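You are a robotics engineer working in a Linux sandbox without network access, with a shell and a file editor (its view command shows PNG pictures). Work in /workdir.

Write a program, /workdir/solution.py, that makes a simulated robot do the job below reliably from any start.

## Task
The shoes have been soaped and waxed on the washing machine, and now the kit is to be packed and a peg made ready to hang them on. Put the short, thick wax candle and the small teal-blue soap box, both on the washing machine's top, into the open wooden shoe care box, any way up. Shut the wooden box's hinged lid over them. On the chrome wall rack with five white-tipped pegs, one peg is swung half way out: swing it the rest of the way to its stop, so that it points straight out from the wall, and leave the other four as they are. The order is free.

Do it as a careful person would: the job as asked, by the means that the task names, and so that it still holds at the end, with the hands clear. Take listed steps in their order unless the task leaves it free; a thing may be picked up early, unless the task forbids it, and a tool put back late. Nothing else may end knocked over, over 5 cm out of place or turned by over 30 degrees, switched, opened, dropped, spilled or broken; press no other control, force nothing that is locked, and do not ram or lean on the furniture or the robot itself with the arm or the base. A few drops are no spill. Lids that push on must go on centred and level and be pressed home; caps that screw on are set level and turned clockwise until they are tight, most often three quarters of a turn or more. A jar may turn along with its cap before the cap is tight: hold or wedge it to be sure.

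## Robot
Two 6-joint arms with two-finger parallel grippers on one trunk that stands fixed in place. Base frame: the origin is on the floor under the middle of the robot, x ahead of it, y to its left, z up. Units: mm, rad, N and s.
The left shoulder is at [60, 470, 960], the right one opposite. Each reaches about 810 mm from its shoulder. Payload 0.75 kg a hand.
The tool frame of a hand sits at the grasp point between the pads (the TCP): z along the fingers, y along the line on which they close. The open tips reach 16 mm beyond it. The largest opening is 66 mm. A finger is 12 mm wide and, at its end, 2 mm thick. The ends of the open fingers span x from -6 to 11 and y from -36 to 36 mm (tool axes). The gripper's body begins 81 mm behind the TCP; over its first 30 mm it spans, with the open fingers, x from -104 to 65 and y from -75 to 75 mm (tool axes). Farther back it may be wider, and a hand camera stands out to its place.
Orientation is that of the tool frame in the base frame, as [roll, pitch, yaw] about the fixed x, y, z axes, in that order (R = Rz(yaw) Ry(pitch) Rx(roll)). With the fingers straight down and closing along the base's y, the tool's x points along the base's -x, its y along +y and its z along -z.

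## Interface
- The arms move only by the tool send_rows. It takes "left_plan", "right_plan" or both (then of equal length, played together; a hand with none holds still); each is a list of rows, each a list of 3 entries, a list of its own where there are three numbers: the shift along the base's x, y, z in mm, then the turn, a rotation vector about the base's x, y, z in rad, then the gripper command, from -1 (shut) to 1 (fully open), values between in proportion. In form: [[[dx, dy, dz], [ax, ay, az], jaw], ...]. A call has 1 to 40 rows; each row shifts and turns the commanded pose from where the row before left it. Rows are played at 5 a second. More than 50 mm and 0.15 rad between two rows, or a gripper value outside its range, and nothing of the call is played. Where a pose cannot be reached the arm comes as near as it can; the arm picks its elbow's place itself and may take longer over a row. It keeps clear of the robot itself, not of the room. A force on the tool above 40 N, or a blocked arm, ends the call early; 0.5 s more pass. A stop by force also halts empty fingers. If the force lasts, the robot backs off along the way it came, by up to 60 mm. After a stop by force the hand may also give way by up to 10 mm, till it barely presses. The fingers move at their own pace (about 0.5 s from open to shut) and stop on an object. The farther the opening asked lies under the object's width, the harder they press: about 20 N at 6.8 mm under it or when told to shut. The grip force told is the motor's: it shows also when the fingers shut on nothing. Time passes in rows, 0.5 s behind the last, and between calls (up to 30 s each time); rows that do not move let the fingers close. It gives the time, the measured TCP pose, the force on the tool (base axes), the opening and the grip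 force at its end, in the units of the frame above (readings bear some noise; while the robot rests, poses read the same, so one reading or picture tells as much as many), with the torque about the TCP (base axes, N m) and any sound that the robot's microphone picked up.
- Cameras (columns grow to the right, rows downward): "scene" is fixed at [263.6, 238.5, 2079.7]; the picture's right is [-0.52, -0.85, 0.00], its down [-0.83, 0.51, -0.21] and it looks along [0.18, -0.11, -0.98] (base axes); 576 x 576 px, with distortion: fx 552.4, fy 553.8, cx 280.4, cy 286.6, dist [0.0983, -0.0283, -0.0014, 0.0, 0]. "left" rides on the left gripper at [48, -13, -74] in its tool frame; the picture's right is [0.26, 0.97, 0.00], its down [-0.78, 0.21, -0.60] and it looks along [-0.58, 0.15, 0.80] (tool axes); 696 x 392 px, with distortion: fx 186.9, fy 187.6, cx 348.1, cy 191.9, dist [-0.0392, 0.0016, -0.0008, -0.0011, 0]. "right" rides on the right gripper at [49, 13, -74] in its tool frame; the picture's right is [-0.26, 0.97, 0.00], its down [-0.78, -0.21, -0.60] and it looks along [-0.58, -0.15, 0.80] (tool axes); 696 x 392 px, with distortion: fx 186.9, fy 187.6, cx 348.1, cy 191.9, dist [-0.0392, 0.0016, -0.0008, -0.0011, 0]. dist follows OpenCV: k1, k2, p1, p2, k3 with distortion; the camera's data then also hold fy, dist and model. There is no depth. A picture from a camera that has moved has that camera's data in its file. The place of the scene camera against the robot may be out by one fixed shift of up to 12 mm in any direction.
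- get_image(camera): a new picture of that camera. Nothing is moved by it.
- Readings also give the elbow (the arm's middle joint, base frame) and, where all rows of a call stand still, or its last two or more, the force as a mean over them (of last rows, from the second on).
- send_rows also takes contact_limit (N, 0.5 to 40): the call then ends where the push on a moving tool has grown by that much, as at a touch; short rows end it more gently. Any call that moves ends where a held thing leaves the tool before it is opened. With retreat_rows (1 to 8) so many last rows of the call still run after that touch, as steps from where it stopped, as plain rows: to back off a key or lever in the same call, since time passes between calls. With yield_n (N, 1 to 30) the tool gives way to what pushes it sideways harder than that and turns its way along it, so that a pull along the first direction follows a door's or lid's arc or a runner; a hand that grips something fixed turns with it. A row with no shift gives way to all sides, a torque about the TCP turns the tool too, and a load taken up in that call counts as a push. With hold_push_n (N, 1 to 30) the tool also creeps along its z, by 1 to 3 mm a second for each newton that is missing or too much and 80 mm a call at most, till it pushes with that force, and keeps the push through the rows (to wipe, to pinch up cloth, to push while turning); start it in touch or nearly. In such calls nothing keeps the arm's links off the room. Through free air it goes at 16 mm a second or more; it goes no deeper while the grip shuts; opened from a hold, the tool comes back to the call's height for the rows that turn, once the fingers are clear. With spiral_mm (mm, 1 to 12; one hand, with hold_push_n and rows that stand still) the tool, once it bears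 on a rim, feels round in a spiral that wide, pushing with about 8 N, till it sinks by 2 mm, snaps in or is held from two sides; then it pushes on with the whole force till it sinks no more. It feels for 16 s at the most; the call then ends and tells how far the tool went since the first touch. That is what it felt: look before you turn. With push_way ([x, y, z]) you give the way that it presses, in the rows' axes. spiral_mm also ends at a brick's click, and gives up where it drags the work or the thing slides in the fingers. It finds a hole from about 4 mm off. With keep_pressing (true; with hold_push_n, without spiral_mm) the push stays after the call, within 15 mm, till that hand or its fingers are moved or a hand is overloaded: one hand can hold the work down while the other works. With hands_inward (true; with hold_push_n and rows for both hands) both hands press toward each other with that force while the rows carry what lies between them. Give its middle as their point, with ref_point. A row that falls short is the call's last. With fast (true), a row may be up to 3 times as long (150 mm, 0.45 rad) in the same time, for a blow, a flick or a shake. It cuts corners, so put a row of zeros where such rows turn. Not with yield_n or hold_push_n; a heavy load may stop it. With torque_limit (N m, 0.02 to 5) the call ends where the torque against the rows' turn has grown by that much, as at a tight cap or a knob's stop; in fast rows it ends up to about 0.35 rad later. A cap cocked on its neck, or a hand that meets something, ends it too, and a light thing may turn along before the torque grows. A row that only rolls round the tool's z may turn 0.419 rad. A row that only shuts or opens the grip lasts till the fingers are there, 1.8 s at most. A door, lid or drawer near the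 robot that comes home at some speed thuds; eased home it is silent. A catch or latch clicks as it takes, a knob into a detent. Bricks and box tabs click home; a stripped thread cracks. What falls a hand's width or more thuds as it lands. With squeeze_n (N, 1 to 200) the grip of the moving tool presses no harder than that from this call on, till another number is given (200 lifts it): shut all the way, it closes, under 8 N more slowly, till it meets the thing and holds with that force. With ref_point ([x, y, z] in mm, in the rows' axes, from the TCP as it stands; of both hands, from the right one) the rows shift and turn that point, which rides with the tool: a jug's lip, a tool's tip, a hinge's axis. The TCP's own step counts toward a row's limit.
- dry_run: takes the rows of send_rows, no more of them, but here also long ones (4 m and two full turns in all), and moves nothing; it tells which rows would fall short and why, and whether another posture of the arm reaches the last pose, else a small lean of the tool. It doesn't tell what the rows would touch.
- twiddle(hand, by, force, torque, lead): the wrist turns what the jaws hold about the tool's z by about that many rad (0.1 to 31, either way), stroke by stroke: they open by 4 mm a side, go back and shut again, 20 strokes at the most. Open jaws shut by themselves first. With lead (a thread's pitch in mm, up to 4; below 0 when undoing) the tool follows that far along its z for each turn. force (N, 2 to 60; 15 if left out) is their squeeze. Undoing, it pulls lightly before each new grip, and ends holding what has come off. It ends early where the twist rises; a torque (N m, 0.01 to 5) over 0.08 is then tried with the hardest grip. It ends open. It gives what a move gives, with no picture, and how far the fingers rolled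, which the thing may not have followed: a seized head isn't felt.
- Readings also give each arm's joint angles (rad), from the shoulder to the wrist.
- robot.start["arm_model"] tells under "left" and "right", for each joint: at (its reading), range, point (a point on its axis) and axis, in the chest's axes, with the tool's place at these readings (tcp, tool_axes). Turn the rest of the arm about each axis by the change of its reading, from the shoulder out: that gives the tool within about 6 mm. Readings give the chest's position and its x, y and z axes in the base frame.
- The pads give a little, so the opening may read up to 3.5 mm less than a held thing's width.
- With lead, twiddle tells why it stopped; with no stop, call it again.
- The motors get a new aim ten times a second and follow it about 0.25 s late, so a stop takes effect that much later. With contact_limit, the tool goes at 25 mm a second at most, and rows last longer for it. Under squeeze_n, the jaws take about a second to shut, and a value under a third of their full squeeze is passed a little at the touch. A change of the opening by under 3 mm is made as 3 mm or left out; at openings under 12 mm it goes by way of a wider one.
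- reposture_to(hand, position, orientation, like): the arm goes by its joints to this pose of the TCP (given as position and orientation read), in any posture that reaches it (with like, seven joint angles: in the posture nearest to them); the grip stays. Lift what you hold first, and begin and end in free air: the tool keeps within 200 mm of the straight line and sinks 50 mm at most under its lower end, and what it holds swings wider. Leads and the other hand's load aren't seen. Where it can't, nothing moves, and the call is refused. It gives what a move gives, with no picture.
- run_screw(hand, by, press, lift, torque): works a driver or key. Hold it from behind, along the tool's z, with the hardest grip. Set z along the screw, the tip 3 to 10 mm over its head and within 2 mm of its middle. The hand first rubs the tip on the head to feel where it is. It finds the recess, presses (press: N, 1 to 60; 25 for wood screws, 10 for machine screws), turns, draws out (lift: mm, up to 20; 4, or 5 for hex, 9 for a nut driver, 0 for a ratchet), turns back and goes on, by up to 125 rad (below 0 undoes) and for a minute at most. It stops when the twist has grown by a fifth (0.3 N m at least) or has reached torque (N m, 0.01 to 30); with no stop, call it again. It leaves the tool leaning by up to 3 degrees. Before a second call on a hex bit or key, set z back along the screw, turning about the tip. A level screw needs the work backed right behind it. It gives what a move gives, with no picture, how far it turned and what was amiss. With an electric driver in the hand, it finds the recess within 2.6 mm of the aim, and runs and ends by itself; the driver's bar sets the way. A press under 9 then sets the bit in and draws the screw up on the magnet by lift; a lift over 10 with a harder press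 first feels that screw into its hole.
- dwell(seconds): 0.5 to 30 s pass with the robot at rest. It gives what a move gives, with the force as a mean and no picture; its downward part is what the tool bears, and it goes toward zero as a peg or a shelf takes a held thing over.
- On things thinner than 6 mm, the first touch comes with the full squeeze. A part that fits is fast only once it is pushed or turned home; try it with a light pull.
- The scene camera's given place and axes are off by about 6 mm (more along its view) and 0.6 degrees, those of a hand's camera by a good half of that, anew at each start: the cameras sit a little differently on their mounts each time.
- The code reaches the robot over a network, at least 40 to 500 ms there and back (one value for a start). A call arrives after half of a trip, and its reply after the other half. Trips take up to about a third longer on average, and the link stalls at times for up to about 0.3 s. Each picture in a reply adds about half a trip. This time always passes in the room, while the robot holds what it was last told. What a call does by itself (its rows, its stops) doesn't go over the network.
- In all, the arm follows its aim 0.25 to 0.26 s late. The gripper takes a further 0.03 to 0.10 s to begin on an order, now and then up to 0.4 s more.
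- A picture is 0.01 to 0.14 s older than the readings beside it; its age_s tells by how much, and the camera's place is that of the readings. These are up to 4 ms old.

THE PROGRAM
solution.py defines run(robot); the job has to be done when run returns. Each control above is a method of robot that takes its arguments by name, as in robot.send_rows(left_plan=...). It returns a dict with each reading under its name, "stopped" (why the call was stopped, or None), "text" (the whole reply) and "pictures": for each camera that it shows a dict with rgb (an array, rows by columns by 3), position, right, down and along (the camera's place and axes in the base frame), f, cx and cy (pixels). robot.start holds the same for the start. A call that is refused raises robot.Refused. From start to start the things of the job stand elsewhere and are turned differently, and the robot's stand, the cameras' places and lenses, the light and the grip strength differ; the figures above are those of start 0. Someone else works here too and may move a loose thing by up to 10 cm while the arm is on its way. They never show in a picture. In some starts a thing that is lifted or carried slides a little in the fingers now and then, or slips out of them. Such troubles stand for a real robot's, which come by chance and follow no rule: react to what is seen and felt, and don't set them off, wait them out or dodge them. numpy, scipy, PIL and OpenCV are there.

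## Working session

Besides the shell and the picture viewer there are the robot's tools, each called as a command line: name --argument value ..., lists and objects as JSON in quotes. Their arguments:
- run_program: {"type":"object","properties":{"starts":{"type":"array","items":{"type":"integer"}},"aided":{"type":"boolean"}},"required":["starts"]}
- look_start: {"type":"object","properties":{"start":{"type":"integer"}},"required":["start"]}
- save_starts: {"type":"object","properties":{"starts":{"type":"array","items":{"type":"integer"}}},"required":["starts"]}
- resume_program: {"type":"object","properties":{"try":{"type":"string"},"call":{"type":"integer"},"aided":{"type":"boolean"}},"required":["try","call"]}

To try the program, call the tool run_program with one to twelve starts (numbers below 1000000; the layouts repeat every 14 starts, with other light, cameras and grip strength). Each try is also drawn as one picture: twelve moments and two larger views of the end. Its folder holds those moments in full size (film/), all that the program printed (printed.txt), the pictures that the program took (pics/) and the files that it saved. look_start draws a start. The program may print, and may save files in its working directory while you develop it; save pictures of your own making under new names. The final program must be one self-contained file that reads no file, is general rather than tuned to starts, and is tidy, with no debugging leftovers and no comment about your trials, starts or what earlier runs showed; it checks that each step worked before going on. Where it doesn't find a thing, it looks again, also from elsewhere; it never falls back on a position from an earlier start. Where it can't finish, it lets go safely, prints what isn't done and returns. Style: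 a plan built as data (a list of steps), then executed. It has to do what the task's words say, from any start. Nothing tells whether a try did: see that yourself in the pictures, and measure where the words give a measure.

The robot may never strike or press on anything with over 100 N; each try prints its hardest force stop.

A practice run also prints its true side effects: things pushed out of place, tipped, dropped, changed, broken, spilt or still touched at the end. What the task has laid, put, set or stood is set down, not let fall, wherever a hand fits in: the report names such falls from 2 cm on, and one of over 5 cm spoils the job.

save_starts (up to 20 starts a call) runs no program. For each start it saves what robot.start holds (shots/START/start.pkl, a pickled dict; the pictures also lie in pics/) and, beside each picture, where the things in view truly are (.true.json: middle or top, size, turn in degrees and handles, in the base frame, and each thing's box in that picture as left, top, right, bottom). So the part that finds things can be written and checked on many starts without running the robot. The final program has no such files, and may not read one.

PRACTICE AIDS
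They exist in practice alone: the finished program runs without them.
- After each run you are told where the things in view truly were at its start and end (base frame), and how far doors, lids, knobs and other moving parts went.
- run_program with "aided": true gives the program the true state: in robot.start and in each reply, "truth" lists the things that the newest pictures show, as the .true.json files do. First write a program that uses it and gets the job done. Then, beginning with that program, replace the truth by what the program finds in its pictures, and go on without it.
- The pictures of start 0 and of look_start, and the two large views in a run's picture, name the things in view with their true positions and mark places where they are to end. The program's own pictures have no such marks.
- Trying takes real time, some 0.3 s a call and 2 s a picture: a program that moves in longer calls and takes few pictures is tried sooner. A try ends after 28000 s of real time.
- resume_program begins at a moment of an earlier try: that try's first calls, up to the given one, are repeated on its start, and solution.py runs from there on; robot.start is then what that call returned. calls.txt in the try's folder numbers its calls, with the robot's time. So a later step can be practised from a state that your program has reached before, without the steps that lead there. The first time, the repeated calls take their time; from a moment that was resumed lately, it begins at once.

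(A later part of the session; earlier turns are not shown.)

```bash
cd /workdir/dev; cat p4_arm.py p5_plans.py
```

```text
# ---------------------------------------------------------------- the arms

UPPER_ARM_LENGTH, UPPER_ARM_BEND, FOREARM_LENGTH, HAND_LENGTH = 305.8, 0.196, 300.0, 199.8
ROOMY = 25.0  # the clearance wanted on free ways


class Arm:
    """One arm. Its poses are true ones, as far as they are known; its joint angles are as read."""

    def __init__(self, robot, world, side):
        model = robot.start["arm_model"][side]
        self.robot, self.world, self.side = robot, world, side
        self.sense = -1 if side == "left" else 1
        self.shoulder = np.add(robot.start["chest position"], model["point"][1])
        self.limits = np.delete(model["range"], 2, axis=0) + [0.07, -0.07]
        self.limits[[2, 4], 0] = 0.6, 0.3  # neither the elbow nor the wrist is ever quite straight
        self.take_reading(robot.start)
        self.aim, self.home, self.opening, self.held = self.read, self.read, FULL_OPENING, None
        view = View(side, robot.start["pictures"][side])
        self.given_mount = self.read.inverse().times(view.given)
        self.mount = camera_mount(view, self.read, self.width)

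    def take_reading(self, reply):
        orientation = Rotation.from_euler("xyz", reply[self.side + "_orientation"]).as_matrix()
        self.read = Pose(np.array(reply[self.side + "_position"], float), orientation)
        self.joints = np.delete(reply[self.side + "_joint angles"], 2)
        self.width = reply[self.side + "_width"]

    @property
    def pose(self):
        return self.world.true_pose(self.side, self.read)

    def links(self, q):
        """The frames of the upper arm, the forearm, the wrist and the tool at these joint angles."""
        waist = rz(self.sense * q[0])
        upper = Pose(self.shoulder, waist @ ry(q[1] + UPPER_ARM_BEND))
        fore = Pose(upper.carry(UPPER_ARM_LENGTH * UP), waist @ ry(q[1] + q[2]))
        wrist = Pose(fore.p, fore.R @ rz(self.sense * q[3]))
        hand = Pose(fore.carry(FOREARM_LENGTH * UP), wrist.R @ ry(q[4]) @ rz(self.sense * q[5]))
        return upper, fore, wrist, hand.backed(-HAND_LENGTH)

    def pose_at(self, q):
        return self.world.true_pose(self.side, self.links(q)[-1])

    def solve(self, pose):
        """The joint angles for a pose, or None if it is out of easy reach."""
        read = self.world.read_pose(self.side, pose)
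        span = read.backed(HAND_LENGTH).p - self.shoulder
        a, b, c = UPPER_ARM_LENGTH, FOREARM_LENGTH, length(span)
        if not abs(a - b) < c < a + b:
            return None
        slope = np.arctan2(length(span[:2]), span[2])
        upper = slope - np.arccos((a * a + c * c - b * b) / (2 * a * c)) - UPPER_ARM_BEND
        fore = slope + np.arccos((b * b + c * c - a * a) / (2 * b * c))
        m = (rz(bearing(span)) @ ry(fore)).T @ read.R
        q = np.array([self.sense * bearing(span), upper, fore - upper, self.sense * np.arctan2(m[1, 2], m[0, 2]),
                      np.arccos(np.clip(m[2, 2], -1, 1)), self.sense * np.arctan2(m[2, 1], -m[2, 0])])
        return q if np.all((q > self.limits[:, 0]) & (q < self.limits[:, 1])) else None

    def leaned(self, pose, angle):
        """The pose with the fingers swung away from the shoulder by this angle."""
        return Pose(pose.p, turn(-angle * rz(bearing(pose.p - self.shoulder))[:, 1]) @ pose.R)

    def raised(self, pose, height):
        """Joint angles that bring the hand up to this height, leaning it no more than it takes."""
        pose = pose.shifted(UP * max(height - pose.p[2], 0))
        solutions = (self.solve(self.leaned(pose, angle * DEG)) for angle in range(0, 51, 5))
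        return next((q for q in solutions if q is not None), None)

    def finger_bodies(self, pose, opening, shapes=FINGERS):
        return [Body("finger", shape, pose.shifted(side * opening / 2 * pose.R[:, 1])) for side, shape in shapes.items()]

    def held_bodies(self, pose, held):
        return [Body(held.name, held.shape, pose.times(held.pose))] if held else []

    def link_bodies(self, q):
        upper, fore, wrist, _ = self.links(q)
        pose = self.pose_at(q)
        return ([Body("arm", UPPER_ARM, upper), Body("arm", FOREARM[0], fore), Body("arm", FOREARM[1], wrist)]
                + [Body("arm", shape, pose) for shape in PALM + [HAND_CAMERA]])

    def room(self, pose, opening=None, held=None, but=None, enough=ROOMY):
        """The clearance that the arm, its fingers and a held thing would have at a pose."""
        q = self.solve(pose)
        return -np.inf if q is None else self.room_at(q, opening, held, but, enough)

    def room_at(self, q, opening=None, held=None, but=None, enough=ROOMY):
        pose, obstacles = self.pose_at(q), self.world.all_bodies(but)
        fingers = self.finger_bodies(pose, self.width if opening is None else opening)
        enough = clearance(fingers, obstacles + [self.world.ground(-4)], enough)
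        enough = clearance(self.link_bodies(q), obstacles + [self.world.ground(LOW_CLUTTER)], enough)
        return clearance(self.held_bodies(pose, held), obstacles, enough) if held else enough

    def find_way(self, goal):
        """The shortest way with room to spare: direct, or by one or two poses higher up or nearer the shoulder."""
        start, end, here = self.joints, self.solve(goal), self.pose
        require(end is not None, "a pose is out of reach")
        most = min(self.room_at(q, held=self.held) for q in (start, end))
        lowest = min(here.p[2], goal.p[2], self.world["top"] + 150)
        vias = [self.solve(pose.backed(distance)) for pose in (here, goal) for distance in (50, 100)]
        for pose, pull, height in itertools.product(map(self.pose_at, np.linspace(start, end, 4)),
                                                    (0, 0.2, 0.4), (200, 270, 320, 360, 400)):
            vias.append(self.raised(pose.shifted(pull * (self.shoulder - pose.p) * [1, 1, 0]), self.world["top"] + height))
        stops = np.array([start, end] + list({tuple(q) for q in vias if q is not None}))
        counts = (abs(stops[:, None] - stops) @ [25, 25, 20, 8, 10, 5]).astype(int) + 1
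        leg_rooms = {}

        def leg(a, b):
            return np.linspace(stops[a], stops[b], counts[a, b] + 1)[1:]

        def room(q):
            return min(self.pose_at(q).p[2] - lowest + ROOMY + 10, self.room_at(q, held=self.held, enough=most))

        def leg_room(a, b, floor):
            if (a, b) not in leg_rooms:
                leg_rooms[a, b] = least((room(q) for k in (0, 4, 2, 6, 1, 3, 5, 7) for q in leg(a, b)[::-1][k::8]), floor)
            return leg_rooms[a, b]

        def merit(way, floor):
            legs = list(zip(way, way[1:]))
            return least((leg_room(a, b, floor) for a, b in legs[::2] + legs[1::2]), floor)

        ways = [(0, 1)] + [(0, *between, 1) for k in (1, 2) for between in itertools.permutations(range(2, len(stops)), k)]
        way = best_of([(0.1 * counts[way[:-1], way[1:]].sum() + len(way), way) for way in ways],
                      merit, most, min(most - 4, 10))
        require(way, "there is no free way")
        return [self.pose_at(q) for a, b in zip(way, way[1:]) for q in leg(a, b)]

    def play(self, poses, pace=30.0, **options):
        """Pass through the poses at up to `pace` mm a row, easing in and out. Gives why it was stopped, or None."""
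        path = [self.aim] + [self.world.read_pose(self.side, pose) for pose in poses]
        steps = np.array([a.to(b) for a, b in zip(path, path[1:])])
        due = np.r_[0, np.cumsum(np.maximum(length(steps[:, :3]), 300 * length(steps[:, 3:])) / pace + 1e-6)]
        for count in itertools.count(1):
            speeds = np.minimum(np.minimum(np.arange(1, count + 1), np.arange(count, 0, -1)) / 3, 1)
            if speeds.sum() >= due[-1]:
                break
        places = np.interp(np.cumsum(speeds) / speeds.sum() * due[-1], due, np.arange(len(path)))
        segments = np.minimum(places.astype(int), len(steps) - 1)
        marks = [self.aim] + [path[k].moved(steps[k] * (place - k)) for k, place in zip(segments, places)]
        rows = [a.to(b) for a, b in zip(marks, marks[1:])]
        for first in range(0, len(rows), 40):
            stopped = self.send(rows[first:first + 40], marks[min(first + 40, len(rows))], **options)
            if stopped:
                return stopped
        return None

    def send(self, rows, aim, **options):
        jaw = 2 * self.opening / FULL_OPENING - 1
        plan = [[row[:3].tolist(), row[3:].tolist(), jaw] for row in rows]
        before = self.joints
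        reply = self.robot.send_rows(**{self.side + "_plan": plan}, **options)
        self.take_reading(reply)
        self.world.follow_arm(self.side, length((self.joints - before)[:5]))
        stopped = reply["stopped"] or ("it fell short" if length(self.read.p - aim.p) > 45 else None)
        self.aim = self.read if stopped else aim
        return stopped

    def follow(self, poses, pace=30.0):
        """Pass through the poses in free air."""
        stopped = self.play(poses, pace)
        if self.held and self.width < self.held.shape.high.min():
            self.held = None
            raise Trouble("the thing slipped out of the fingers")
        require(not stopped, f"the arm was stopped: {stopped}")
        self.aim = self.aim.moved(0.5 * self.aim.to(self.read))

    def slide(self, pose, pace=20.0):
        self.follow([pose], pace)

    def settle(self, pose, tolerance):
        """Make up for the sag and the friction of the joints till the hand is at the pose."""
        for _ in range(4):
            miss = self.pose.to(pose)
            if length(miss[:3]) < tolerance and length(miss[3:]) < 0.7 * tolerance * DEG:
                break
            self.aim = self.read
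            self.slide(pose)
        return length(self.pose.to(pose)[:3])

    def set_opening(self, opening):
        if opening != self.opening:
            self.opening = opening
            self.send([np.zeros(6)] * 2, self.aim)

    def withdraw(self):
        """Leave a tight spot in a straight line: backwards, upwards, or between the two."""
        here, now = self.pose, self.room_at(self.joints, held=self.held)
        if now >= ROOMY - 8:
            return
        back = -here.R[:, 2]
        exits = [(0.03 * distance + cost, here.shifted(distance * way / length(way)))
                 for distance in (30, 60, 90, 120, 160, 200) for cost, way in ((0, back), (1, back + UP), (2, UP))]

        def merit(goal, floor):
            rooms = [self.room(pose, held=self.held) for pose in here.line(goal, 6)]
            return rooms[-1] + 3 * min(min(rooms) - now + 2, 0) if min(rooms) > -np.inf else -np.inf

        goal = best_of(exits, merit, ROOMY, now)
        if goal is not None:
            self.slide(goal)

    def travel(self, goal, opening=FULL_OPENING):
        """Go to a pose in the open; an empty hand comes with this opening."""
        self.withdraw()
        if not self.held:
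            self.set_opening(opening)
        self.follow(self.find_way(goal), 30.0 if self.held else 40.0)


# ---------------------------------------------------------------- how to take hold

SNUG = 14.0  # the clearance wanted where the hand goes in between things
GRIP_DEPTH, RELEASE_SLACK, SPOT_HOVER = 12.0, 11.0, 140.0
LID_PUSH_RADIUS, PEG_GRIP, PEG_HOVER = 128.0, 22.0, 110.0
PEG_OVERSWING = 12 * DEG  # how far beyond straight out the stop is felt for

# The tool's pose in the thing's frame, the thing as it will sit in the hand, its width, and the opening to come with.
Grasp = namedtuple("Grasp", "tool held width opening")


def twist(arm, pose, yaw):
    """By how many degrees a hand of this yaw is turned from its easiest."""
    return abs((yaw - bearing(pose.p - arm.shoulder) + np.pi) % (2 * np.pi) - np.pi) / DEG


def plan_grasp(arm, name):
    """The most upright grasp across a thing's narrow side that leaves the hand room."""
    world = arm.world
    thing, half = world.pose(name), SHAPES[name].high
    across = min((k for k in range(3) if abs(thing.R[2, k]) < 0.5), key=lambda k: half[k])
    width = 2 * half[across] + 2
    yaws = bearing(thing.R[:, across]) + np.arange(90, 450, 15 if world.is_round(name) else 180) * DEG
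    point = thing.p + UP * (abs(thing.R[2]) @ half - GRIP_DEPTH)
    options = [(0.15 * abs(pitch) + 0.25 * abs(roll) + 0.012 * twist(arm, thing, yaw) + 0.02 * (FULL_OPENING - opening),
                (yaw, pitch * DEG, roll * DEG, opening))
               for yaw in yaws for pitch in range(-40, 41, 10) for roll in range(-30, 31, 6)
               for opening in {min(width + slack, FULL_OPENING) for slack in (13, 19, 26)}]

    def grasp_of(option):
        yaw, pitch, roll, opening = option
        tool, square = (Pose(point, rz(yaw) @ FINGERS_DOWN @ rx(r) @ ry(pitch)).times(Pose(-PAD, np.eye(3)))
                        for r in (roll, 0))
        between = tool.local(thing.carry(SHAPES[name].edge))
        between = between[between[:, 2] < FINGERTIP[2], 1]
        tool = tool.shifted(tool.R[:, 1] * (between.max() + between.min()) / 2)
        held = Body(name, SHAPES[name], square.inverse().times(thing))
        return Grasp(thing.inverse().times(tool), held, width, opening), (opening - np.ptp(between)) / 2

    def merit(option, floor):
        grasp, play = grasp_of(option)
        most = min(SNUG, play + 3)
        return grasp_room(arm, grasp, most, floor) if most > floor else most

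    option = best_of(options, merit, SNUG, 0)
    require(option, f"there is no room to take the {name}")
    return grasp_of(option)[0]


def grasp_room(arm, grasp, most, floor=-np.inf):
    tool = arm.world.pose(grasp.held.name).times(grasp.tool)
    return least((arm.room(tool.backed(d), grasp.opening, grasp.held if d > 30 else None, grasp.held.name, most)
                  for d in (0, 80, 35, 17, 57)), floor)


def plan_spot(arm, opening, leave_room):
    """Where and how to set the held thing down in the box: the tool's pose in the box's frame."""
    world, held = arm.world, arm.held
    box = world.pose("box")
    far = -np.sign(box.local(arm.shoulder)[0])
    thing_up = held.pose.R @ world.rests[held.name][2]
    held_pitch = np.arctan2(thing_up[0], -thing_up[2])
    options = []
    for yaw, pitch, along, across in itertools.product(
            np.add.outer([0, 90, 180, 270], [-20, 0, 20]).ravel() * DEG,
            {round(share * held_pitch, 2) for share in (0, 0.5, 1)}, (0, 8, 16, 24), (-7, 0, 7)):
        tool = Pose(np.zeros(3), ry(-far * along * DEG) @ rx(across * DEG) @ rz(yaw) @ FINGERS_DOWN @ ry(pitch))
        corners = tool.times(held.pose).carry(held.shape.corners)
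        height = BOX_FLOOR + 2 - corners[:, 2].min()
        points = np.vstack([corners] + [b.pose.carry(b.shape.edge) for b in arm.finger_bodies(tool, opening)])
        points = points[points[:, 2] < BOX_RIM - height]
        at_rim = points + np.outer((BOX_RIM - height - points[:, 2]) / tool.R[2, 2], tool.R[:, 2])
        swept = np.vstack([points, at_rim])[:, :2]
        low, high = -BOX_INSIDE + SNUG - swept.min(0), BOX_INSIDE - SNUG - swept.max(0)
        if np.any(high - low < -2 * (SNUG - 4)):
            continue
        low, high = np.minimum(low, (low + high) / 2), np.maximum(high, (low + high) / 2)
        cost = (0.15 * np.arccos(min((tool.R @ thing_up)[2], 1)) / DEG + 0.05 * np.arccos(-tool.R[2, 2]) / DEG
                + 0.005 * twist(arm, box, world["box"][2] + yaw))
        for x, y, drop in itertools.product(np.r_[low[0] - 5, np.linspace(low[0], high[0], 7), high[0] + 5],
                                            np.linspace(low[1], high[1], 1 + int(min((high[1] - low[1]) / 6, 3))),
                                            (0, 6, 13)):
            options.append((cost + 0.4 * drop + 0.15 * leave_room * max(45 - far * x, 0),
                            Pose(np.array([x, y, height + drop]), tool.R)))

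    spot = best_of(options, lambda spot, floor: spot_room(arm, spot, opening, floor), SNUG, 1)
    require(spot, f"there is no room for the {held.name} in the box")
    return spot


def spot_room(arm, spot, opening, floor=-np.inf):
    tool = arm.world.pose("box").times(spot)
    return least((arm.room(tool.backed(d), opening, arm.held if d else None, enough=SNUG)
                  for d in (0, SPOT_HOVER, 16, 70, 42, 105)), floor)


def plan_lid(arm):
    """Poses that bring the shut fingertips in behind the lid and carry it down along its arc."""
    world = arm.world
    angles = np.linspace(world["lid"], 0, 2 + int(max(world["lid"], 0) / (8 * DEG)))
    behind = world.lid_at(min(angles[0], 90 * DEG)).R[:, 2]
    others = [b for b in world.all_bodies() if b.shape is not LID] + [world.ground(LOW_CLUTTER)]

    def poses_of(option):
        offset, yaw, lean, run_up = option
        poses = []
        for angle in angles:
            point = world.lid_at(angle).carry([offset, -LID_PUSH_RADIUS, LID_THICKNESS])
            pose = Pose(point, rz(bearing(point - arm.shoulder) + yaw) @ FINGERS_DOWN)
            poses.append(arm.leaned(pose, lean * ramp(angle, -30 * DEG, 70 * DEG)).times(Pose(-FINGERTIP, np.eye(3))))
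        return [poses[0].shifted(run_up * behind)] + poses

    def rooms(poses):
        yield arm.room(poses[0], 0)
        for angle, pose in zip(angles, poses[1:]):
            q = arm.solve(pose)
            lids = [Body("lid", shape, world.lid_at(max(angle - ahead * DEG, 0)))
                    for ahead in (0, 12, 24) for shape in (LID, CLASP)]
            yield -np.inf if q is None else clearance(arm.link_bodies(q), others + lids, ROOMY)
        yield ROOMY if arm.raised(poses[0], world["top"] + 320) is not None else 0

    options = [(0.04 * abs(offset) + 0.02 * abs(yaw) + 0.1 * lean + 0.03 * run_up, (offset, yaw * DEG, lean * DEG, run_up))
               for offset in (-90, -60, 60, 90) for yaw in range(-90, 91, 30)
               for lean in range(0, 51, 10) for run_up in (50, 70, 90)]
    option = best_of(options, lambda option, floor: least(rooms(poses_of(option)), floor), ROOMY, 5)
    require(option, "there is no room to shut the lid")
    return poses_of(option)


def peg_grasp(arm, style, swung=0.0):
    """The level hand with one finger over the peg and one under it, once the peg has swung by this much."""
    peg, (skew, roll) = arm.world.pose("peg"), style
    pivot = peg.carry([PEG_LENGTH, 0, 0])
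    point = pivot + rz(swung) @ (peg.carry([PEG_GRIP, 0, 0]) - pivot)
    return Pose(point, rz(bearing(point - arm.shoulder) + skew) @ ry(90 * DEG) @ rz(roll)).times(Pose(-PAD, np.eye(3)))


def plan_swing(arm, sense):
    """The way of holding the peg with which this arm swings it farthest, and by how much."""
    swings = np.arange(0, max(PEG_OVERSWING - sense * arm.world["peg"][3], 0) + 2 * DEG, 2 * DEG)

    def span(style):
        grasp = peg_grasp(arm, style)
        if min(arm.room(grasp.backed(d), FULL_OPENING, but="peg") for d in (PEG_HOVER, PEG_HOVER / 2)) < SNUG:
            return -1.0
        reached = -1.0
        for swung in swings:
            pose = peg_grasp(arm, style, sense * swung)
            rod = rz(arm.world["peg"][3] + sense * swung)[:, 0]
            if rod @ pose.R[:, 2] < -0.1 or arm.room(pose, FULL_OPENING, but="peg") < SNUG:
                break
            reached = swung
        return reached

    styles = itertools.product(np.array([24, -24, 19, -19, 30, -30, 14, -14, 38, -38]) * DEG, (90 * DEG, -90 * DEG))
    return max(((style, span(style)) for style in styles), key=lambda pair: pair[1])
```

```bash
cd /workdir/dev; cat p6_job.py p9_debug.py
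```

```text
# ---------------------------------------------------------------- the job

THINGS = ("soap", "candle")
# High poses from which the left hand overlooks the work: x, y, z, yaw and lean. The right hand's mirror them.
LOOKOUTS = [(320, 350, 1215, -35, 25), (300, 260, 1240, -15, 40), (400, 330, 1160, -90, 0), (360, 220, 1190, -30, 5),
            (380, 400, 1080, 0, 0), (490, 380, 1130, -90, 10), (390, 120, 1170, 60, 25), (330, 470, 1100, -60, 0)]
LID_PRESS, LID_SHUT = 7.0, 4 * DEG
PEG_STEP, PEG_STALL = 1.5 * DEG, 10.0


class Job:
    """The steps of the job. Each one checks its own result and raises Trouble if that is not as it should be."""

    def __init__(self, robot):
        self.robot, self.world = robot, World()
        self.arms = {side: Arm(robot, self.world, side) for side in ("left", "right")}
        self.arm = self.arms["left"]
        self.seen, self.taken_from, self.swing_sense = set(), None, None

    # ---- looking

    def shoot(self, camera, picture=None):
        view = View(camera, picture or self.robot.get_image(camera=camera)["pictures"][camera])
        if camera == "scene":
            bodies = [body for arm in self.arms.values() for body in arm.link_bodies(arm.joints)
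                      + arm.finger_bodies(arm.pose, arm.width, FINGER_SHADES) + arm.held_bodies(arm.pose, arm.held)]
            return Shot(view, None, None, lambda world: bodies)
        arm = self.arms[camera]
        tool, width, held = view.given.times(arm.given_mount.inverse()), arm.width, arm.held

        def shades(world):
            pose = world.true_pose(camera, tool)
            return arm.finger_bodies(pose, width, FINGER_SHADES) + arm.held_bodies(pose, held)

        return Shot(view, arm.mount, tool, shades)

    def look(self, camera=None, sought=None, picture=None):
        shot = self.shoot(camera or self.arm.side, picture)
        loose = [name for name in THINGS if not (self.arm.held and self.arm.held.name == name)]
        self.seen = self.world.observe(shot, ["box"] + loose * bool(self.world["lid"] > 60 * DEG), sought)
        return shot

    def sees(self, name, camera=None):
        self.look(camera, sought=name)
        return name in self.seen

    def lookouts(self):
        """Take the hand to one lookout after another."""
        arm = self.arm
        for x, y, z, yaw, lean in LOOKOUTS:
            pose = arm.leaned(Pose(np.array([x, -arm.sense * y, z], float), rz(-arm.sense * yaw * DEG) @ FINGERS_DOWN),
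                              lean * DEG)
            q = arm.raised(pose, z)
            if q is not None and arm.room_at(q, FULL_OPENING, arm.held) >= ROOMY:
                arm.travel(arm.pose_at(q))
                yield

    def locate(self, name):
        """Look for a thing from here, from above and from the lookouts. Tells whether it was found."""
        return (self.sees(name) or self.sees(name, "scene")
                or any(self.sees(name) for _ in self.lookouts()) or self.sees(name, "scene"))

    def find_box(self):
        if not self.world.known:
            self.look("scene", picture=self.robot.start["pictures"]["scene"])
        if "box" in self.world.known:
            self.use(min(self.arms.values(), key=lambda arm: length(arm.shoulder - self.world.pose("box").p)))
        require(self.locate("box"), "the wooden box is nowhere to be seen")

    def find_peg(self):
        shots = [self.look("scene"), self.look()]
        for _ in self.lookouts():
            shots.append(self.look())
            if self.world.find_peg(shots[:1] + shots[1:][-3:]):
                self.swing_sense = self.swing_sense or -np.sign(self.world["peg"][3])
                return
        raise Trouble("no peg is seen to stand away from the wall")

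    # ---- packing

    def pack(self, name):
        require(not self.arm.held or self.arm.held.name == name, "the hand is not free")
        if not self.arm.held:
            require(name in self.seen or self.locate(name), f"the {name} is nowhere to be seen")
            if self.is_packed(name):
                return
            self.pick(name)
        self.stow(name)
        self.locate(name)
        require(self.is_packed(name), f"the {name} is not in the box")

    def is_packed(self, name):
        return name in self.world.known and self.world.over_box(self.world.pose(name).p)

    def pick(self, name):
        arm, world = self.arm, self.world

        def tool(distance):
            return world.pose(name).times(grasp.tool).backed(distance)

        def in_line(distance):
            miss = arm.pose.to(tool(distance))
            return length(miss[:3]) < 28 and length(miss[3:]) < 12 * DEG

        for _ in range(4):
            grasp = plan_grasp(arm, name)
            planned_room = grasp_room(arm, grasp, SNUG)
            hover = next((d for d in (80, 110, 150, 190, 230) if arm.room(tool(d), grasp.opening) >= ROOMY), 80)
            arm.travel(tool(hover), grasp.opening)
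            require(self.locate(name), f"the {name} is nowhere to be seen")
            if self.is_packed(name):
                raise Trouble(f"the {name} is in the box already")
            if in_line(hover) and grasp_room(arm, grasp, SNUG) > max(planned_room - 3, 0):
                break
        else:
            raise Trouble(f"the {name} does not stay where it was seen")
        for distance in [80] * (hover > 120) + [40]:
            arm.settle(tool(hover), 6)
            arm.slide(tool(distance))
            require(self.sees(name) and in_line(distance), f"the {name} is no longer under the hand")
            hover = distance
        arm.settle(tool(hover), 3)
        arm.slide(tool(0), 12)
        require(arm.settle(tool(0), 2.5) < 7, f"the hand does not get down over the {name}")
        self.taken_from = tool(0)
        arm.set_opening(0)
        require(-6 < arm.width - grasp.width < 9, f"the fingers did not close on the {name}")
        arm.held = grasp.held
        world.known.discard(name)
        arm.slide(self.taken_from.backed(80), 15)

    def stow(self, name):
        arm, world = self.arm, self.world
        opening = min(arm.width + RELEASE_SLACK + 2, FULL_OPENING)
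        leave_room = not any(map(self.is_packed, THINGS))

        def tool(distance):
            return world.pose("box").times(spot).backed(distance)

        for _ in range(4):
            spot = plan_spot(arm, opening, leave_room)
            planned_room = spot_room(arm, spot, opening)
            arm.travel(tool(SPOT_HOVER))
            require(any([self.sees("box", "scene"), self.sees("box")]) or self.locate("box"), "the wooden box is not seen")
            miss = arm.pose.to(tool(SPOT_HOVER))
            if length(miss[:3]) < 28 and length(miss[3:]) < 12 * DEG and spot_room(arm, spot, opening) > max(planned_room - 4, 0):
                break
        else:
            raise Trouble("the wooden box does not stay where it was seen")
        arm.settle(tool(SPOT_HOVER), 4)
        arm.slide(tool(40))
        arm.settle(tool(40), 3)
        self.set_down(tool(0), opening)
        arm.slide(tool(SPOT_HOVER))

    def set_down(self, tool, opening):
        """Lower the held thing till it stands, and let go of it."""
        arm, world = self.arm, self.world
        name = arm.held.name
        arm.play([tool], 10)
        require(arm.pose.p[2] - tool.p[2] < 22, f"the {name} does not go all the way down")
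        thing, rest = arm.pose.times(arm.held.pose), world.rests[name]
        arm.held = None
        arm.set_opening(opening)
        world.plant(name, np.r_[thing.p[:2], bearing((thing.R @ rest.T)[:, 0]), BOX_FLOOR * world.over_box(thing.p)], rest)

    # ---- the lid

    def shut_lid(self):
        arm, world = self.arm, self.world
        require("box" in self.seen or self.locate("box"), "the wooden box is not seen")
        poses = plan_lid(arm)
        arm.travel(poses[0], 0)
        arm.settle(poses[0], 5)
        if not arm.play(poses[1:], 14):
            arm.send([np.zeros(6)] * 8, arm.aim, hold_push_n=LID_PRESS)
            arm.aim = arm.read
        _, across, up = world.lid_at(0).local(arm.pose.carry(FINGERTIP))
        pressed_to = np.arctan2(up - LID_THICKNESS, -across)
        world.plant("lid", np.clip(pressed_to, 0, world["lid"]))
        arm.slide(arm.pose.backed(70))
        arm.set_opening(FULL_OPENING)
        require(any(world.find_lid(self.shoot(arm.side)) for _ in self.lookouts()), "the lid is not seen")
        require(max(pressed_to, world["lid"]) < LID_SHUT, "the lid is not shut")

    # ---- the peg

    def swing_peg(self):
        require(not self.arm.held, "the hand is not free")
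        at_stop = False
        for _ in self.arms:
            plans = [(arm, *plan_swing(arm, self.swing_sense)) for arm in self.arms.values()]
            arm, style, span = max(plans, key=lambda plan: plan[2])
            require(span > 2 * PEG_STEP, "neither hand can swing the peg any farther")
            self.use(arm)
            self.take_peg(style)
            at_stop = self.carry_peg(style, span)
            arm.set_opening(FULL_OPENING)
            arm.slide(arm.pose.backed(PEG_HOVER))
            self.see_peg()
            if at_stop:
                break
        require(at_stop and self.swing_sense * self.world["peg"][3] > -3 * DEG, "the peg is not at its stop")

    def see_peg(self):
        """Measure the peg's tip and heading with the hand's camera and the scene camera."""
        world = self.world
        world.loosen("peg", [8, 8, 2, 0])
        shots = [self.shoot("scene"), self.shoot(self.arm.side)]
        sightings = [(shot, tip) for shot, tip in zip(shots, map(world.follow_peg, shots)) if tip is not None]
        if not sightings:
            self.find_peg()
            return
        heading, contrast = world.peg_heading(sightings, world["peg"][3] + np.arange(-10, 10.1, 0.5) * DEG)
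        if contrast > CLEAR_ROD and sightings[0][0] is shots[0]:
            world.state[SLOTS["peg"][3]] = heading

    def take_peg(self, style):
        arm, world = self.arm, self.world
        arm.travel(peg_grasp(arm, style).backed(PEG_HOVER))
        self.see_peg()
        for distance in (PEG_HOVER / 2, 0):
            require(length(arm.pose.p - peg_grasp(arm, style).p) < PEG_HOVER + 40, "the peg is not where it was seen")
            require(arm.solve(peg_grasp(arm, style)) is not None, "the peg is out of reach")
            arm.slide(peg_grasp(arm, style).backed(distance))
            arm.settle(peg_grasp(arm, style).backed(distance), 4)
            require(not distance or world.follow_peg(self.shoot(arm.side)) is not None, "the peg's tip is not seen")
        arm.set_opening(0)
        require(PEG_RADIUS < arm.width < 3 * TIP_RADIUS, "the fingers did not close on the peg")

    def carry_peg(self, style, span):
        """Swing the gripped peg: briskly till it is nearly straight, then step by step. Tells whether it met its stop."""
        arm, world, sense = self.arm, self.world, self.swing_sense
        peg = world.pose("peg")
        pivot, start = peg.carry([PEG_LENGTH, 0, 0]), arm.pose.carry(PAD)

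        def swung():
            a, b = start - pivot, arm.pose.carry(PAD) - pivot
            return sense * bearing(rz(-bearing(a)) @ b)

        asked = min(-5 * DEG - sense * world["peg"][3], span)
        arm.play([peg_grasp(arm, style, sense * angle) for angle in np.linspace(0, asked, 20)], 14)
        least_lag, at_stop = np.inf, False
        while asked + PEG_STEP <= span and not at_stop:
            asked += PEG_STEP
            stopped = arm.play([peg_grasp(arm, style, sense * asked)], 10)
            lag = (asked - swung()) * PEG_LENGTH
            least_lag = min(least_lag, lag)
            at_stop = bool(stopped) or lag > least_lag + PEG_STALL or arm.width < PEG_RADIUS
        angle = sense * swung()
        world.plant("peg", np.r_[pivot + rz(angle) @ (peg.p - pivot), world["peg"][3] + angle])
        world.spread[SLOTS["peg"][:3], SLOTS["peg"][:3]] = 25
        if at_stop:
            arm.play([peg_grasp(arm, style)], 10)
        return at_stop

    # ---- the hands

    def use(self, arm):
        if arm is not self.arm:
            self.park()
            self.arm = arm

    def park(self):
        arm = self.arm
        self.let_go()
        if length(arm.read.p - arm.home.p) > 30:
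            arm.travel(self.world.true_pose(arm.side, arm.home))
        require(arm.room_at(arm.joints) >= ROOMY, "the hand is not clear")

    def let_go(self):
        """Put a held thing back where it was taken from."""
        arm = self.arm
        if arm.held:
            arm.travel(self.taken_from.backed(80))
            arm.settle(self.taken_from.backed(80), 4)
            self.set_down(self.taken_from, FULL_OPENING)
            arm.slide(self.taken_from.backed(80))

    def recover(self):
        """After trouble: open an empty hand and draw it back."""
        self.seen = set()
        if not self.arm.held:
            self.arm.set_opening(min(max(self.arm.opening, self.arm.width + 16), FULL_OPENING))
        self.arm.withdraw()

    def attempt(self, action, *arguments):
        try:
            action(self, *arguments)
            return True
        except (Trouble, self.robot.Refused) as trouble:
            print(f"Trouble: {trouble}.")
            return False


Step = namedtuple("Step", "name goal action arguments needs attempts")

PLAN = [
    Step("box found", "find the wooden box", Job.find_box, (), (), 2),
    Step("peg found", "find the peg that is half way out", Job.find_peg, (), (), 2),
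    Step("soap packed", "put the soap box into the wooden box", Job.pack, ("soap",), ("box found",), 6),
    Step("candle packed", "put the candle into the wooden box", Job.pack, ("candle",), ("box found",), 6),
    Step("lid shut", "shut the lid", Job.shut_lid, (), ("soap packed", "candle packed"), 3),
    Step("peg out", "swing the peg out to its stop", Job.swing_peg, (), ("peg found",), 3),
    Step("hands clear", "take the hands clear", Job.park, (), (), 3),
]


def run(robot):
    job, done = Job(robot), set()
    for step in PLAN:
        for _ in range(step.attempts * done.issuperset(step.needs)):
            if job.attempt(step.action, *step.arguments):
                done.add(step.name)
                break
            job.attempt(Job.recover)
        job.attempt(Job.let_go)
    left_undone = [step.goal for step in PLAN if step.name not in done]
    print("Not done: " + "; ".join(left_undone) + "." if left_undone else "All done.")


# ---------------------------------------------------------------- DEBUG
import pickle as _pickle, time as _time, traceback as _tb
np.set_printoptions(precision=1, suppress=True, linewidth=200)
_LOG, _SHOTS, _TRUTH, _MOVES = open("trace.txt", "w"), [], {}, []
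_NAMES = {"soap": "laundry soap box", "candle": "pillar candle", "box": "shoe care box"}
_T0 = _time.process_time()
def _say(*a): print(*a, file=_LOG, flush=True)
class _Spy:
    def __init__(s, robot): s.r, s.start, s.Refused, s.n = robot, robot.start, robot.Refused, 0; s.note(robot.start)
    def note(s, r):
        for t in r.get("truth") or []: _TRUTH[t["name"]] = t
    def send_rows(s, **k):
        s.n += 1; s.last = s.r.send_rows(**k); _MOVES.append((s.n, k, {a: b for a, b in s.last.items() if a not in ('pictures', 'truth')})); return s.last
    def get_image(s, **k):
        s.n += 1; r = s.r.get_image(**k); s.note(r); s.pic = r["pictures"][k["camera"]]; return r
_send = Arm.send
def _send2(self, rows, aim, **o):
    import sys
    f, who = sys._getframe(1), []
    while f and len(who) < 4:
        if f.f_code.co_name not in ("play", "follow", "slide", "attempt", "run", "_run2") and f.f_code.co_filename == __file__: who.append(f.f_code.co_name)
        f = f.f_back
    st = _send(self, rows, aim, **o); r = self.robot.last; m = aim.to(self.read)
    extra = [l for l in r["text"].split("\n") if l and not l.startswith(("left", "right", "chest", "t:"))]
    _say(self.robot.n, f"t{r['t']:.0f}", self.side[0], "<".join(who[:2]), len(rows), self.pose.p.round(0), "lag", m[:3], m[3:] / DEG, "F", np.array(r[self.side + "_force"]).round(0), "w", self.width, st or "", *extra)
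    return st
Arm.send = _send2
_shoot = Job.shoot
def _shoot2(self, camera, picture=None):
    shot = _shoot(self, camera, picture)
    arm = self.arms.get(camera)
    _SHOTS.append(dict(n=self.robot.n, camera=camera, picture=picture or self.robot.pic, world=self.world.clone(), mount=shot.mount, tool=shot.tool, shades=shot.shades(self.world), truth=dict(_TRUTH)))
    return shot
Job.shoot = _shoot2
_look = Job.look
def _look2(self, *a, **k):
    shot = _look(self, *a, **k); w = self.world; s = ""
    _SHOTS[-1]["after"] = w.clone()
    for n in ("box",) + THINGS:
        if n in w.known:
            s += f" {n}{'+' if n in self.seen else '-'}{w.clone().fit(shot, n, (3,)):.2f}"
            s += f"{w[n][:2] - _TRUTH[_NAMES[n]]['centre'][:2]}" if _NAMES[n] in _TRUTH else f"{w[n][:2].round(0)}"
            if n != "box" and w.rests[n][2, 2] < 0.5: s += "LYING"
    _say(self.robot.n, "LOOK", shot.view.camera, f"top{w['top']:.0f} lid{w['lid'] / DEG:.0f}" + s, f"cpu{_time.process_time() - _T0:.0f}")
    return shot
Job.look = _look2
def _wrap(cls, name, show):
    f = getattr(cls, name)
    def g(self, *a, **k):
        r = f(self, *a, **k); _say("  ", name, show(self, r)); return r
    setattr(cls, name, g)
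_wrap(Job, "see_peg", lambda s, r: (s.world["peg"][:3], round(s.world["peg"][3] / DEG, 1), _TRUTH.get("second towel arm", {}).get("now")))
_wrap(Job, "find_peg", lambda s, r: (s.world["peg"][:3], round(s.world["peg"][3] / DEG, 1)))
_wrap(Job, "carry_peg", lambda s, r: (r, s.world["peg"][:3], round(s.world["peg"][3] / DEG, 1)))
_wrap(World, "follow_peg", lambda s, r: r)
_wrap(World, "find_lid", lambda s, r: (r, round(s["lid"] / DEG, 1)))
_attempt = Job.attempt
def _attempt2(self, action, *a):
    r = _attempt(self, action, *a)
    if not r: _say("TROUBLE in", action.__name__, a); print("  at call", self.robot.n)
    return r
Job.attempt = _attempt2
_run = run
def run(robot):
    try: _run(_Spy(robot))
    finally:
        for s in _SHOTS:
            for k in ("world", "after"):
                if k in s: s[k] = s[k].__dict__
            for k in ("mount", "tool"): s[k] = s[k] and tuple(s[k])
            s["shades"] = [(b.name, b.shape.corners, tuple(b.pose)) for b in s["shades"]]
            s["picture"] = {k: v for k, v in s["picture"].items()}
        _pickle.dump(({a: b for a, b in robot.start.items() if a not in ("pictures", "truth")}, _MOVES), open("moves.pkl", "wb"))
        _pickle.dump(_SHOTS, open("shots.pkl", "wb"))
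```

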